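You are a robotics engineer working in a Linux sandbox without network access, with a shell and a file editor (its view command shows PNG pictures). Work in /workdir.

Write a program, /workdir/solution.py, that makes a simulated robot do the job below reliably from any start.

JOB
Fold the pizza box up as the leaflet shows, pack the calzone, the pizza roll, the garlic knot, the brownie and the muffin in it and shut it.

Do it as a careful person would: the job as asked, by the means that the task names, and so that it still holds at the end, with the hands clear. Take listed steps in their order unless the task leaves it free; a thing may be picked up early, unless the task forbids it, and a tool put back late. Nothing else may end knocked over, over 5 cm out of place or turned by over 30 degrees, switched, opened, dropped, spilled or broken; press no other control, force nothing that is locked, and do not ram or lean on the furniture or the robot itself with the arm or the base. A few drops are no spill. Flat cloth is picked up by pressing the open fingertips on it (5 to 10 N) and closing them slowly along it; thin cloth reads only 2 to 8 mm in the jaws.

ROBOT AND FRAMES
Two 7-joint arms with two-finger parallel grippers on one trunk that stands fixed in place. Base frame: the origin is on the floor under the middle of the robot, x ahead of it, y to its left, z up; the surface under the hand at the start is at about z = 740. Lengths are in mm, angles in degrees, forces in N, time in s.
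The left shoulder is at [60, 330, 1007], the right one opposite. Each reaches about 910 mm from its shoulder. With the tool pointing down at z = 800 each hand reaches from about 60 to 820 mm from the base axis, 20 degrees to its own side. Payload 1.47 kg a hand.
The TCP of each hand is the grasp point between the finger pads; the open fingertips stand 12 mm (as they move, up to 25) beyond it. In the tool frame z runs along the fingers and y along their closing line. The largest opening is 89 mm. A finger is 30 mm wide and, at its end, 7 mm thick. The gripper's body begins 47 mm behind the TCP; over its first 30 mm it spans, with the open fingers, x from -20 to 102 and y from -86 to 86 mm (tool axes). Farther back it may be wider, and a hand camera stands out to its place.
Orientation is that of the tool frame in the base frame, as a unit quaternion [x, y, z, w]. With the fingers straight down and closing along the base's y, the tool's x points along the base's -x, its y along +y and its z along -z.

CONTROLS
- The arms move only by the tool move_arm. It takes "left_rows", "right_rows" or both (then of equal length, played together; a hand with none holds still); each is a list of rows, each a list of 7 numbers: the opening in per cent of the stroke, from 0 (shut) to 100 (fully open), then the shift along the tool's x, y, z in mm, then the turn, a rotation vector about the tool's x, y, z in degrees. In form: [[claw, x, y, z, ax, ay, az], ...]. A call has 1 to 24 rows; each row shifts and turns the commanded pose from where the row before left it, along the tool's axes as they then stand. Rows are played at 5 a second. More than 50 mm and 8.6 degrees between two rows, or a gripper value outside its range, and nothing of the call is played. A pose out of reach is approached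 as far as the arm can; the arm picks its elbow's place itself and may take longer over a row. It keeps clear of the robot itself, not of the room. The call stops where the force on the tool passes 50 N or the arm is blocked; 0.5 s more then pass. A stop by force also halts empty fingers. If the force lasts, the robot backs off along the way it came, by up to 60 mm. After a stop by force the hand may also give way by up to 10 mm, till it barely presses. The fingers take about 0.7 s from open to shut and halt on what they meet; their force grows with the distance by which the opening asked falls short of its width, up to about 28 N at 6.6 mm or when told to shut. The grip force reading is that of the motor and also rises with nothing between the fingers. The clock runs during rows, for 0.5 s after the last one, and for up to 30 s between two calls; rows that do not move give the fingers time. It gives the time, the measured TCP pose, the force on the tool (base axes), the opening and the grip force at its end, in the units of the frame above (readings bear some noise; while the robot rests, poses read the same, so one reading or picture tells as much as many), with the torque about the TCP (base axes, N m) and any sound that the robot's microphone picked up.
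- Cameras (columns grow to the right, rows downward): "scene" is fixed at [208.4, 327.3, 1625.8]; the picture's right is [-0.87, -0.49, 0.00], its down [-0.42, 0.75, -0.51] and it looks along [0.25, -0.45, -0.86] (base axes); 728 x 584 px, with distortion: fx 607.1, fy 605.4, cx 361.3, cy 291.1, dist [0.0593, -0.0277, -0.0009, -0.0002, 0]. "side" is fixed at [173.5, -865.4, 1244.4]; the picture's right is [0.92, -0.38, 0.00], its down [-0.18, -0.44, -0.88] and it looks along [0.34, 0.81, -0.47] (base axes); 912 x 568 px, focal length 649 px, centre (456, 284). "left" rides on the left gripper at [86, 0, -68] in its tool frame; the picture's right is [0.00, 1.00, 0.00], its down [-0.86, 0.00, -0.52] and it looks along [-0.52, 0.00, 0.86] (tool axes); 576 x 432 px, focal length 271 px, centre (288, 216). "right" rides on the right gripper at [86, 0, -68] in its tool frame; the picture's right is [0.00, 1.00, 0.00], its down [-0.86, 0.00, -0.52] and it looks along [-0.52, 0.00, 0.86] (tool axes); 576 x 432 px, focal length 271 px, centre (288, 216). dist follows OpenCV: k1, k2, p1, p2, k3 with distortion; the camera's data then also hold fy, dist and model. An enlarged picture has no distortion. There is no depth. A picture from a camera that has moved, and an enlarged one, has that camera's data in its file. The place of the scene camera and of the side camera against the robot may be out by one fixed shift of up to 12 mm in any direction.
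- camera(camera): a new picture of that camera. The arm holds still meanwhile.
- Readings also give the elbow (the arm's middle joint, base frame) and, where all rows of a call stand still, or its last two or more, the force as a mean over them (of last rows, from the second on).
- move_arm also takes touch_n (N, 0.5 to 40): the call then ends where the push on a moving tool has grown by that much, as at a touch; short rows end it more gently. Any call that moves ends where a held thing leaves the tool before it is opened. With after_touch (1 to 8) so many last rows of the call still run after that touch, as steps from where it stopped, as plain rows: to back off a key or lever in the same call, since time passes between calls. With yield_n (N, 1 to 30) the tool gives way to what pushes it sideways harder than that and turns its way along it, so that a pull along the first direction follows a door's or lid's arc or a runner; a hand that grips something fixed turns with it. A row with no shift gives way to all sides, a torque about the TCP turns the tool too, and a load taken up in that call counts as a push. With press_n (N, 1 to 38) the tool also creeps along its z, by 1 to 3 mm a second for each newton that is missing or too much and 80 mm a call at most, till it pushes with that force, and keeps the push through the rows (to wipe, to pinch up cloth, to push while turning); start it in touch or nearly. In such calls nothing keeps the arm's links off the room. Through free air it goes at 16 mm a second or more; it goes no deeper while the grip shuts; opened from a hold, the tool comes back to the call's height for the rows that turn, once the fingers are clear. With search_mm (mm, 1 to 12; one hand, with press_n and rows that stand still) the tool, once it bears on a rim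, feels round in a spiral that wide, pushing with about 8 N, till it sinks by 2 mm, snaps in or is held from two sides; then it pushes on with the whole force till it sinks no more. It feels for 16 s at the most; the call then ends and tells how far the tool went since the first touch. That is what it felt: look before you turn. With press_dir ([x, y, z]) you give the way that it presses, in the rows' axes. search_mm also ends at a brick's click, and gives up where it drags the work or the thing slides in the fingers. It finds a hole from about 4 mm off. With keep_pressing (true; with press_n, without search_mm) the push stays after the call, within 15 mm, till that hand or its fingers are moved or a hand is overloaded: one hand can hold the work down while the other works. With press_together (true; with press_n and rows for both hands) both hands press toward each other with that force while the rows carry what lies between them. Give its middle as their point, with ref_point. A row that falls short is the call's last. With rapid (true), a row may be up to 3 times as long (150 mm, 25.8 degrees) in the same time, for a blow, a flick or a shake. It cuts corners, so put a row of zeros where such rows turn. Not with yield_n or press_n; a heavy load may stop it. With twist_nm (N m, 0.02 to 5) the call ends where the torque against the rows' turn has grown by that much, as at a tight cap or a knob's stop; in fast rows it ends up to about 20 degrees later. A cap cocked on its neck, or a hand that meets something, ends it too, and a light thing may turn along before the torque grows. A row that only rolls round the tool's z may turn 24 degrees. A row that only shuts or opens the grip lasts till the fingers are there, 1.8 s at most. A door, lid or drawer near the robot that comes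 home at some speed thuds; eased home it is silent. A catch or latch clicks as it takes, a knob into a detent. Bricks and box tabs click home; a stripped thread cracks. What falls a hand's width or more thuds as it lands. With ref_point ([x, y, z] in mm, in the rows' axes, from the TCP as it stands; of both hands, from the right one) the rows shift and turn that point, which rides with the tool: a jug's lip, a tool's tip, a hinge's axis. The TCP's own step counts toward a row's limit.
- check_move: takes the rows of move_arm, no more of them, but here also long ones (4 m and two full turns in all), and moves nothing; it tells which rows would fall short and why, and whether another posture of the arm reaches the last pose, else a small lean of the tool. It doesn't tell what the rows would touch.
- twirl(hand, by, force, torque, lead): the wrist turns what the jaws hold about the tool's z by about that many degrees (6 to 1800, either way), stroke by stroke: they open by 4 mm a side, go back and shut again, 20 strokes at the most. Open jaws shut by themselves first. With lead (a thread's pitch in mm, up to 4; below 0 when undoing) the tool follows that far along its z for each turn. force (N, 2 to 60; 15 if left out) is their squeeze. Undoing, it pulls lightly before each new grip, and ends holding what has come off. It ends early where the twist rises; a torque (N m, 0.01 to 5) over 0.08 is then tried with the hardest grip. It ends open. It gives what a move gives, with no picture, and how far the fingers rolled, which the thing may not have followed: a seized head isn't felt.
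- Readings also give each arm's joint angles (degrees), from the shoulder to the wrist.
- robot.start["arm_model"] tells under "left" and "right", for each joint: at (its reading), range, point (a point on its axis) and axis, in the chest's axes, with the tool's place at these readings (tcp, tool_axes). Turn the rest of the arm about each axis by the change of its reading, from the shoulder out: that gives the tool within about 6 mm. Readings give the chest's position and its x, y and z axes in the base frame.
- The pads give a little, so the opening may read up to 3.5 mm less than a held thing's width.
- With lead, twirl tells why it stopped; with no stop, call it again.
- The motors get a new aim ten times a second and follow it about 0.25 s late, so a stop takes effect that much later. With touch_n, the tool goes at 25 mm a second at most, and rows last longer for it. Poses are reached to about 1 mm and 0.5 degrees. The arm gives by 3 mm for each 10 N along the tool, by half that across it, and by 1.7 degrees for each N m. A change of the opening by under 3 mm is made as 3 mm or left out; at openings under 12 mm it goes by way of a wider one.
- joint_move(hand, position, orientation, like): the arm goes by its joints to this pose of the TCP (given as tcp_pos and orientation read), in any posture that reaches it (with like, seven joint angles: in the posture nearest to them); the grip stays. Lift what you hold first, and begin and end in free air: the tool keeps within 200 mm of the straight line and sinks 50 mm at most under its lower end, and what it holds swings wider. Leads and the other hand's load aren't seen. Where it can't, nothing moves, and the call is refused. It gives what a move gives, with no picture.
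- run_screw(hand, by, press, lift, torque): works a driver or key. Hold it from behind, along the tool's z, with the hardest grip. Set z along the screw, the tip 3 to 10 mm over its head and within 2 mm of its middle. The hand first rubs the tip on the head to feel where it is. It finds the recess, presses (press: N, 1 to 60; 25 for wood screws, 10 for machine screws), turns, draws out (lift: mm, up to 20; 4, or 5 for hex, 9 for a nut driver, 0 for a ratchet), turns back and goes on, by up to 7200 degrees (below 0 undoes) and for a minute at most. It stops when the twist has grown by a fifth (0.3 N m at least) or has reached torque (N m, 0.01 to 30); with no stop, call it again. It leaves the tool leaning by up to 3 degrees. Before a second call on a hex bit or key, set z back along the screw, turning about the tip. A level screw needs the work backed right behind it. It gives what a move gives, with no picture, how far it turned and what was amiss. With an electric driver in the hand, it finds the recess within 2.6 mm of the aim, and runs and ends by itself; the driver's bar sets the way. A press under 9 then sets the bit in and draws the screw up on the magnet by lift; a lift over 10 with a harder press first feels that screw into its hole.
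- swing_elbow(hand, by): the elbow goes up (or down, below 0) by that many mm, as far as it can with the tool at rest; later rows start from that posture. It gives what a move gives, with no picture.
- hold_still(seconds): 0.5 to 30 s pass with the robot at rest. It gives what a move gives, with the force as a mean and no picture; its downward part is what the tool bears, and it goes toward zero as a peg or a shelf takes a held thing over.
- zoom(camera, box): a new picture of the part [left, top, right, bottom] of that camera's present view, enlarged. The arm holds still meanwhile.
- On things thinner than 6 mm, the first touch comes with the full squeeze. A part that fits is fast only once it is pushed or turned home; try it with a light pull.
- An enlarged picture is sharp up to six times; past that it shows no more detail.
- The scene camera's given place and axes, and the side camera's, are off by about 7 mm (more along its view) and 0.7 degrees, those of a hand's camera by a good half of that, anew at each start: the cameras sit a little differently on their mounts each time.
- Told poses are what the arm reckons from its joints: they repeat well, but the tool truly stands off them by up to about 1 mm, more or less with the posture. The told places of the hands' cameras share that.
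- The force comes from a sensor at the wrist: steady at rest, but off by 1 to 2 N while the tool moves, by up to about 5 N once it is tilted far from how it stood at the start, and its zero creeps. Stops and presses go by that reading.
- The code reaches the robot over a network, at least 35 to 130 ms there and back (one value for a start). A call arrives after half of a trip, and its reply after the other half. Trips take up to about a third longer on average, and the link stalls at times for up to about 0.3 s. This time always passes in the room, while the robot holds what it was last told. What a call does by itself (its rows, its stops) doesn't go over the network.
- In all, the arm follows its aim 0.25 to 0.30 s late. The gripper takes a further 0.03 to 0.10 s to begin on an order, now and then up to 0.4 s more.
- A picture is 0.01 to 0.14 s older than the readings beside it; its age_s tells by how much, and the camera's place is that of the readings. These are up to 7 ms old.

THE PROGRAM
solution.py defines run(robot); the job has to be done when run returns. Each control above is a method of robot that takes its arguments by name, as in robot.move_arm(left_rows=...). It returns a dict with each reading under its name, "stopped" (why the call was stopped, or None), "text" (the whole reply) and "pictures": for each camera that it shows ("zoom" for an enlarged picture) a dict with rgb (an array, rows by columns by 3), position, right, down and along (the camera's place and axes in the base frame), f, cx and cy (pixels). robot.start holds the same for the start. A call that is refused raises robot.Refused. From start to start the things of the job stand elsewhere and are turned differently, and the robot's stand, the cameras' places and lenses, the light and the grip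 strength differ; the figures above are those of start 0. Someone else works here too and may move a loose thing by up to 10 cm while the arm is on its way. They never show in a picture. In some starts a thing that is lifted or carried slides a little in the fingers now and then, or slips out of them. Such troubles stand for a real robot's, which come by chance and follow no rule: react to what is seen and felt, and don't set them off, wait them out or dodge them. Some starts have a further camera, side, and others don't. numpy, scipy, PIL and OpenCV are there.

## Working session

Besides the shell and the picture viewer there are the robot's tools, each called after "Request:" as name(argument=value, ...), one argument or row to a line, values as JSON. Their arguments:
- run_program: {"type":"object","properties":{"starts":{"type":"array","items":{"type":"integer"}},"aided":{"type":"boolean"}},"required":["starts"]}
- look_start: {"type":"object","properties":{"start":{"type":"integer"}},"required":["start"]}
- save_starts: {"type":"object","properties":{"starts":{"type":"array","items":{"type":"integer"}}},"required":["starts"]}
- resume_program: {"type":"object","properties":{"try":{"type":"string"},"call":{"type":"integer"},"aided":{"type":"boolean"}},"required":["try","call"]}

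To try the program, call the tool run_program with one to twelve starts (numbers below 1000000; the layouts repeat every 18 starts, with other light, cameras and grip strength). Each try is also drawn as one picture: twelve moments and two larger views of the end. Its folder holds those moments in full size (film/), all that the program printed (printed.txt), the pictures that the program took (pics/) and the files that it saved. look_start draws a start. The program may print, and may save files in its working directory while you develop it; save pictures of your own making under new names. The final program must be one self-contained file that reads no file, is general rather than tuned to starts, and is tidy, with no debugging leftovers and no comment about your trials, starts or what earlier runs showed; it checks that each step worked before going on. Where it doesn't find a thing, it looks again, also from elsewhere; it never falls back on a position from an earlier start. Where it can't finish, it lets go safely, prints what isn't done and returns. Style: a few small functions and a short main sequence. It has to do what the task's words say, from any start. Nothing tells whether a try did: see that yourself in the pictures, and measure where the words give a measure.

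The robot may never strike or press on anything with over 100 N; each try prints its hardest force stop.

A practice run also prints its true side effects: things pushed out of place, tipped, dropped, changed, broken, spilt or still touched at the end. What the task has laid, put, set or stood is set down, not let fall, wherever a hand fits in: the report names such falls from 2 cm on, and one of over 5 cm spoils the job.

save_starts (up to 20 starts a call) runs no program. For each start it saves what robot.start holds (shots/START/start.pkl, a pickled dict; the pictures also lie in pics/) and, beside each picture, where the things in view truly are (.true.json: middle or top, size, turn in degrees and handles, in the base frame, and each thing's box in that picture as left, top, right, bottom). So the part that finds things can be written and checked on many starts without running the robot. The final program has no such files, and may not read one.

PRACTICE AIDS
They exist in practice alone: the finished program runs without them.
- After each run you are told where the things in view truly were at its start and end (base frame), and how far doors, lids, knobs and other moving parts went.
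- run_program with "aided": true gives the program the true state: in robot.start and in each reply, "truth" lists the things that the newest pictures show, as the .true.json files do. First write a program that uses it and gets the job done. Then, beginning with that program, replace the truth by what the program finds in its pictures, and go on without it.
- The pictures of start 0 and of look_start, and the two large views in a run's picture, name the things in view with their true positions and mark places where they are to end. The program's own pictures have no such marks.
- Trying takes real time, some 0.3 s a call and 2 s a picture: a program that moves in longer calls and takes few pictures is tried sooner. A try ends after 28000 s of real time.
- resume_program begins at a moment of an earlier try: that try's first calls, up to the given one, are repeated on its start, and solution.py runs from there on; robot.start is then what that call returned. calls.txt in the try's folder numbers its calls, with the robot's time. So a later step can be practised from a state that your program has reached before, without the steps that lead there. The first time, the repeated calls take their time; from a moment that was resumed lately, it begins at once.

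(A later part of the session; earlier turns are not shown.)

View /workdir/v/a.png

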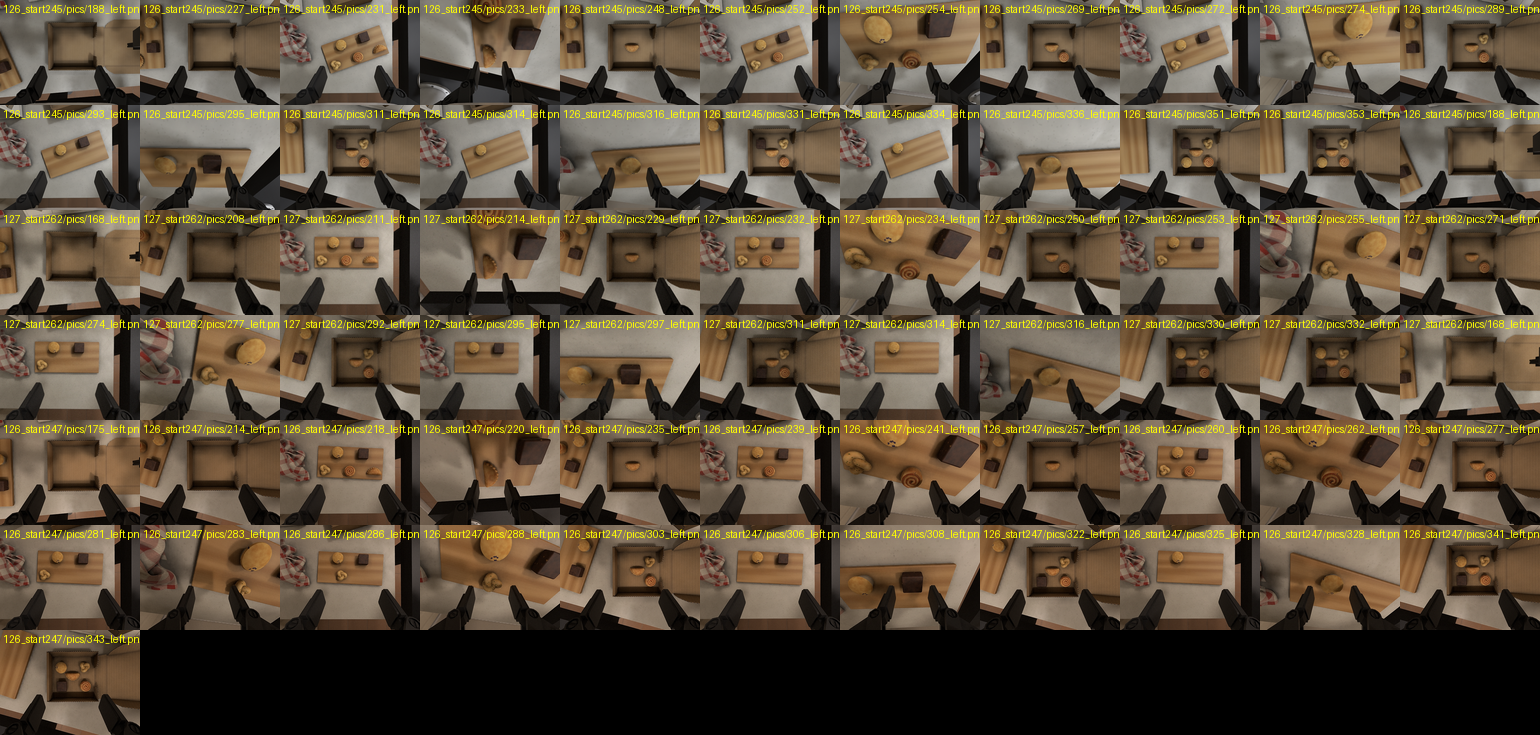

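View /workdir/v/b.png

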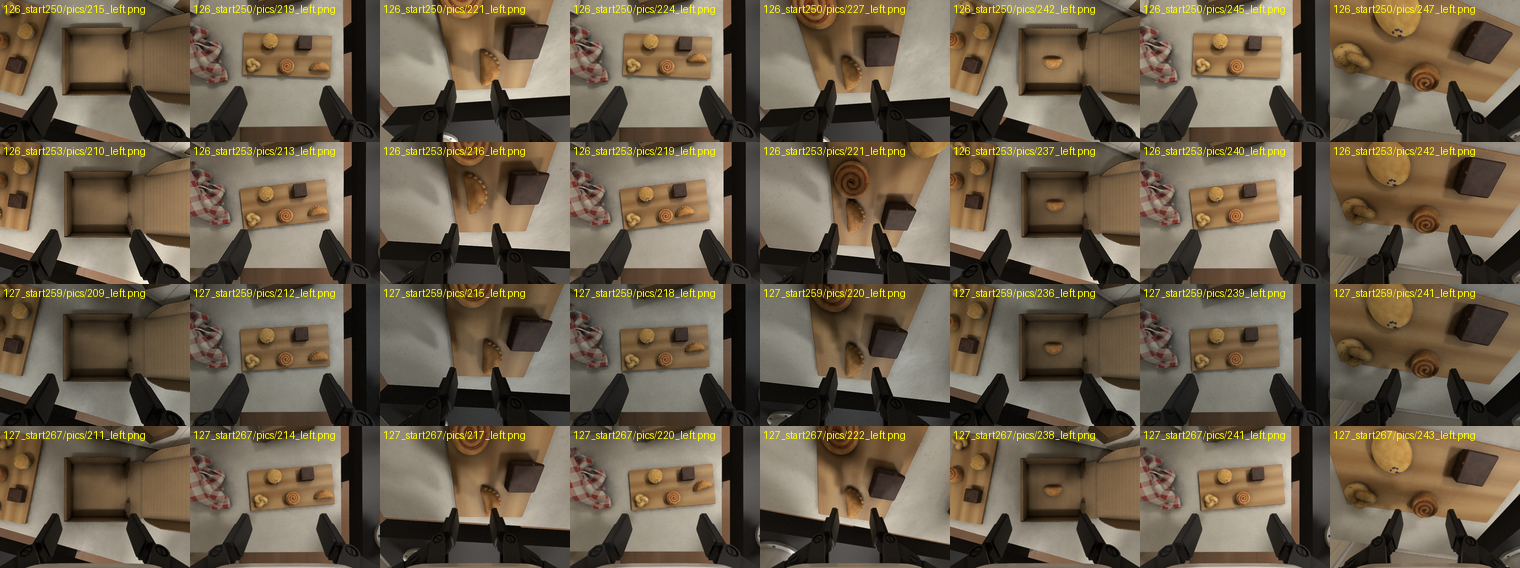

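```bash
cd /workdir && cmp solution.py final_126.py && grep -nE "#|open\(|truth|print\(|pickle|json" solution.py; python3 -m pyflakes solution.py 2>&1 | head -5
```

```text
26:# ---------------------------------------------------------------- arms
185:# ---------------------------------------------------------------- seeing the box
313:# ---------------------------------------------------------------- seeing the food
427:# ---------------------------------------------------------------- folding
736:# ---------------------------------------------------------------- the lid
884:# ---------------------------------------------------------------- packing
994:# ---------------------------------------------------------------- shutting
1053:# ---------------------------------------------------------------- the job
1078:            print(f"Stopped: {trouble}. Not done:", ", ".join(s.__name__.replace("_", " ") for s in STEPS[index:]))
1080:    print("Done: the box is folded, packed and shut.")
python3.13: No module named pyflakes
```

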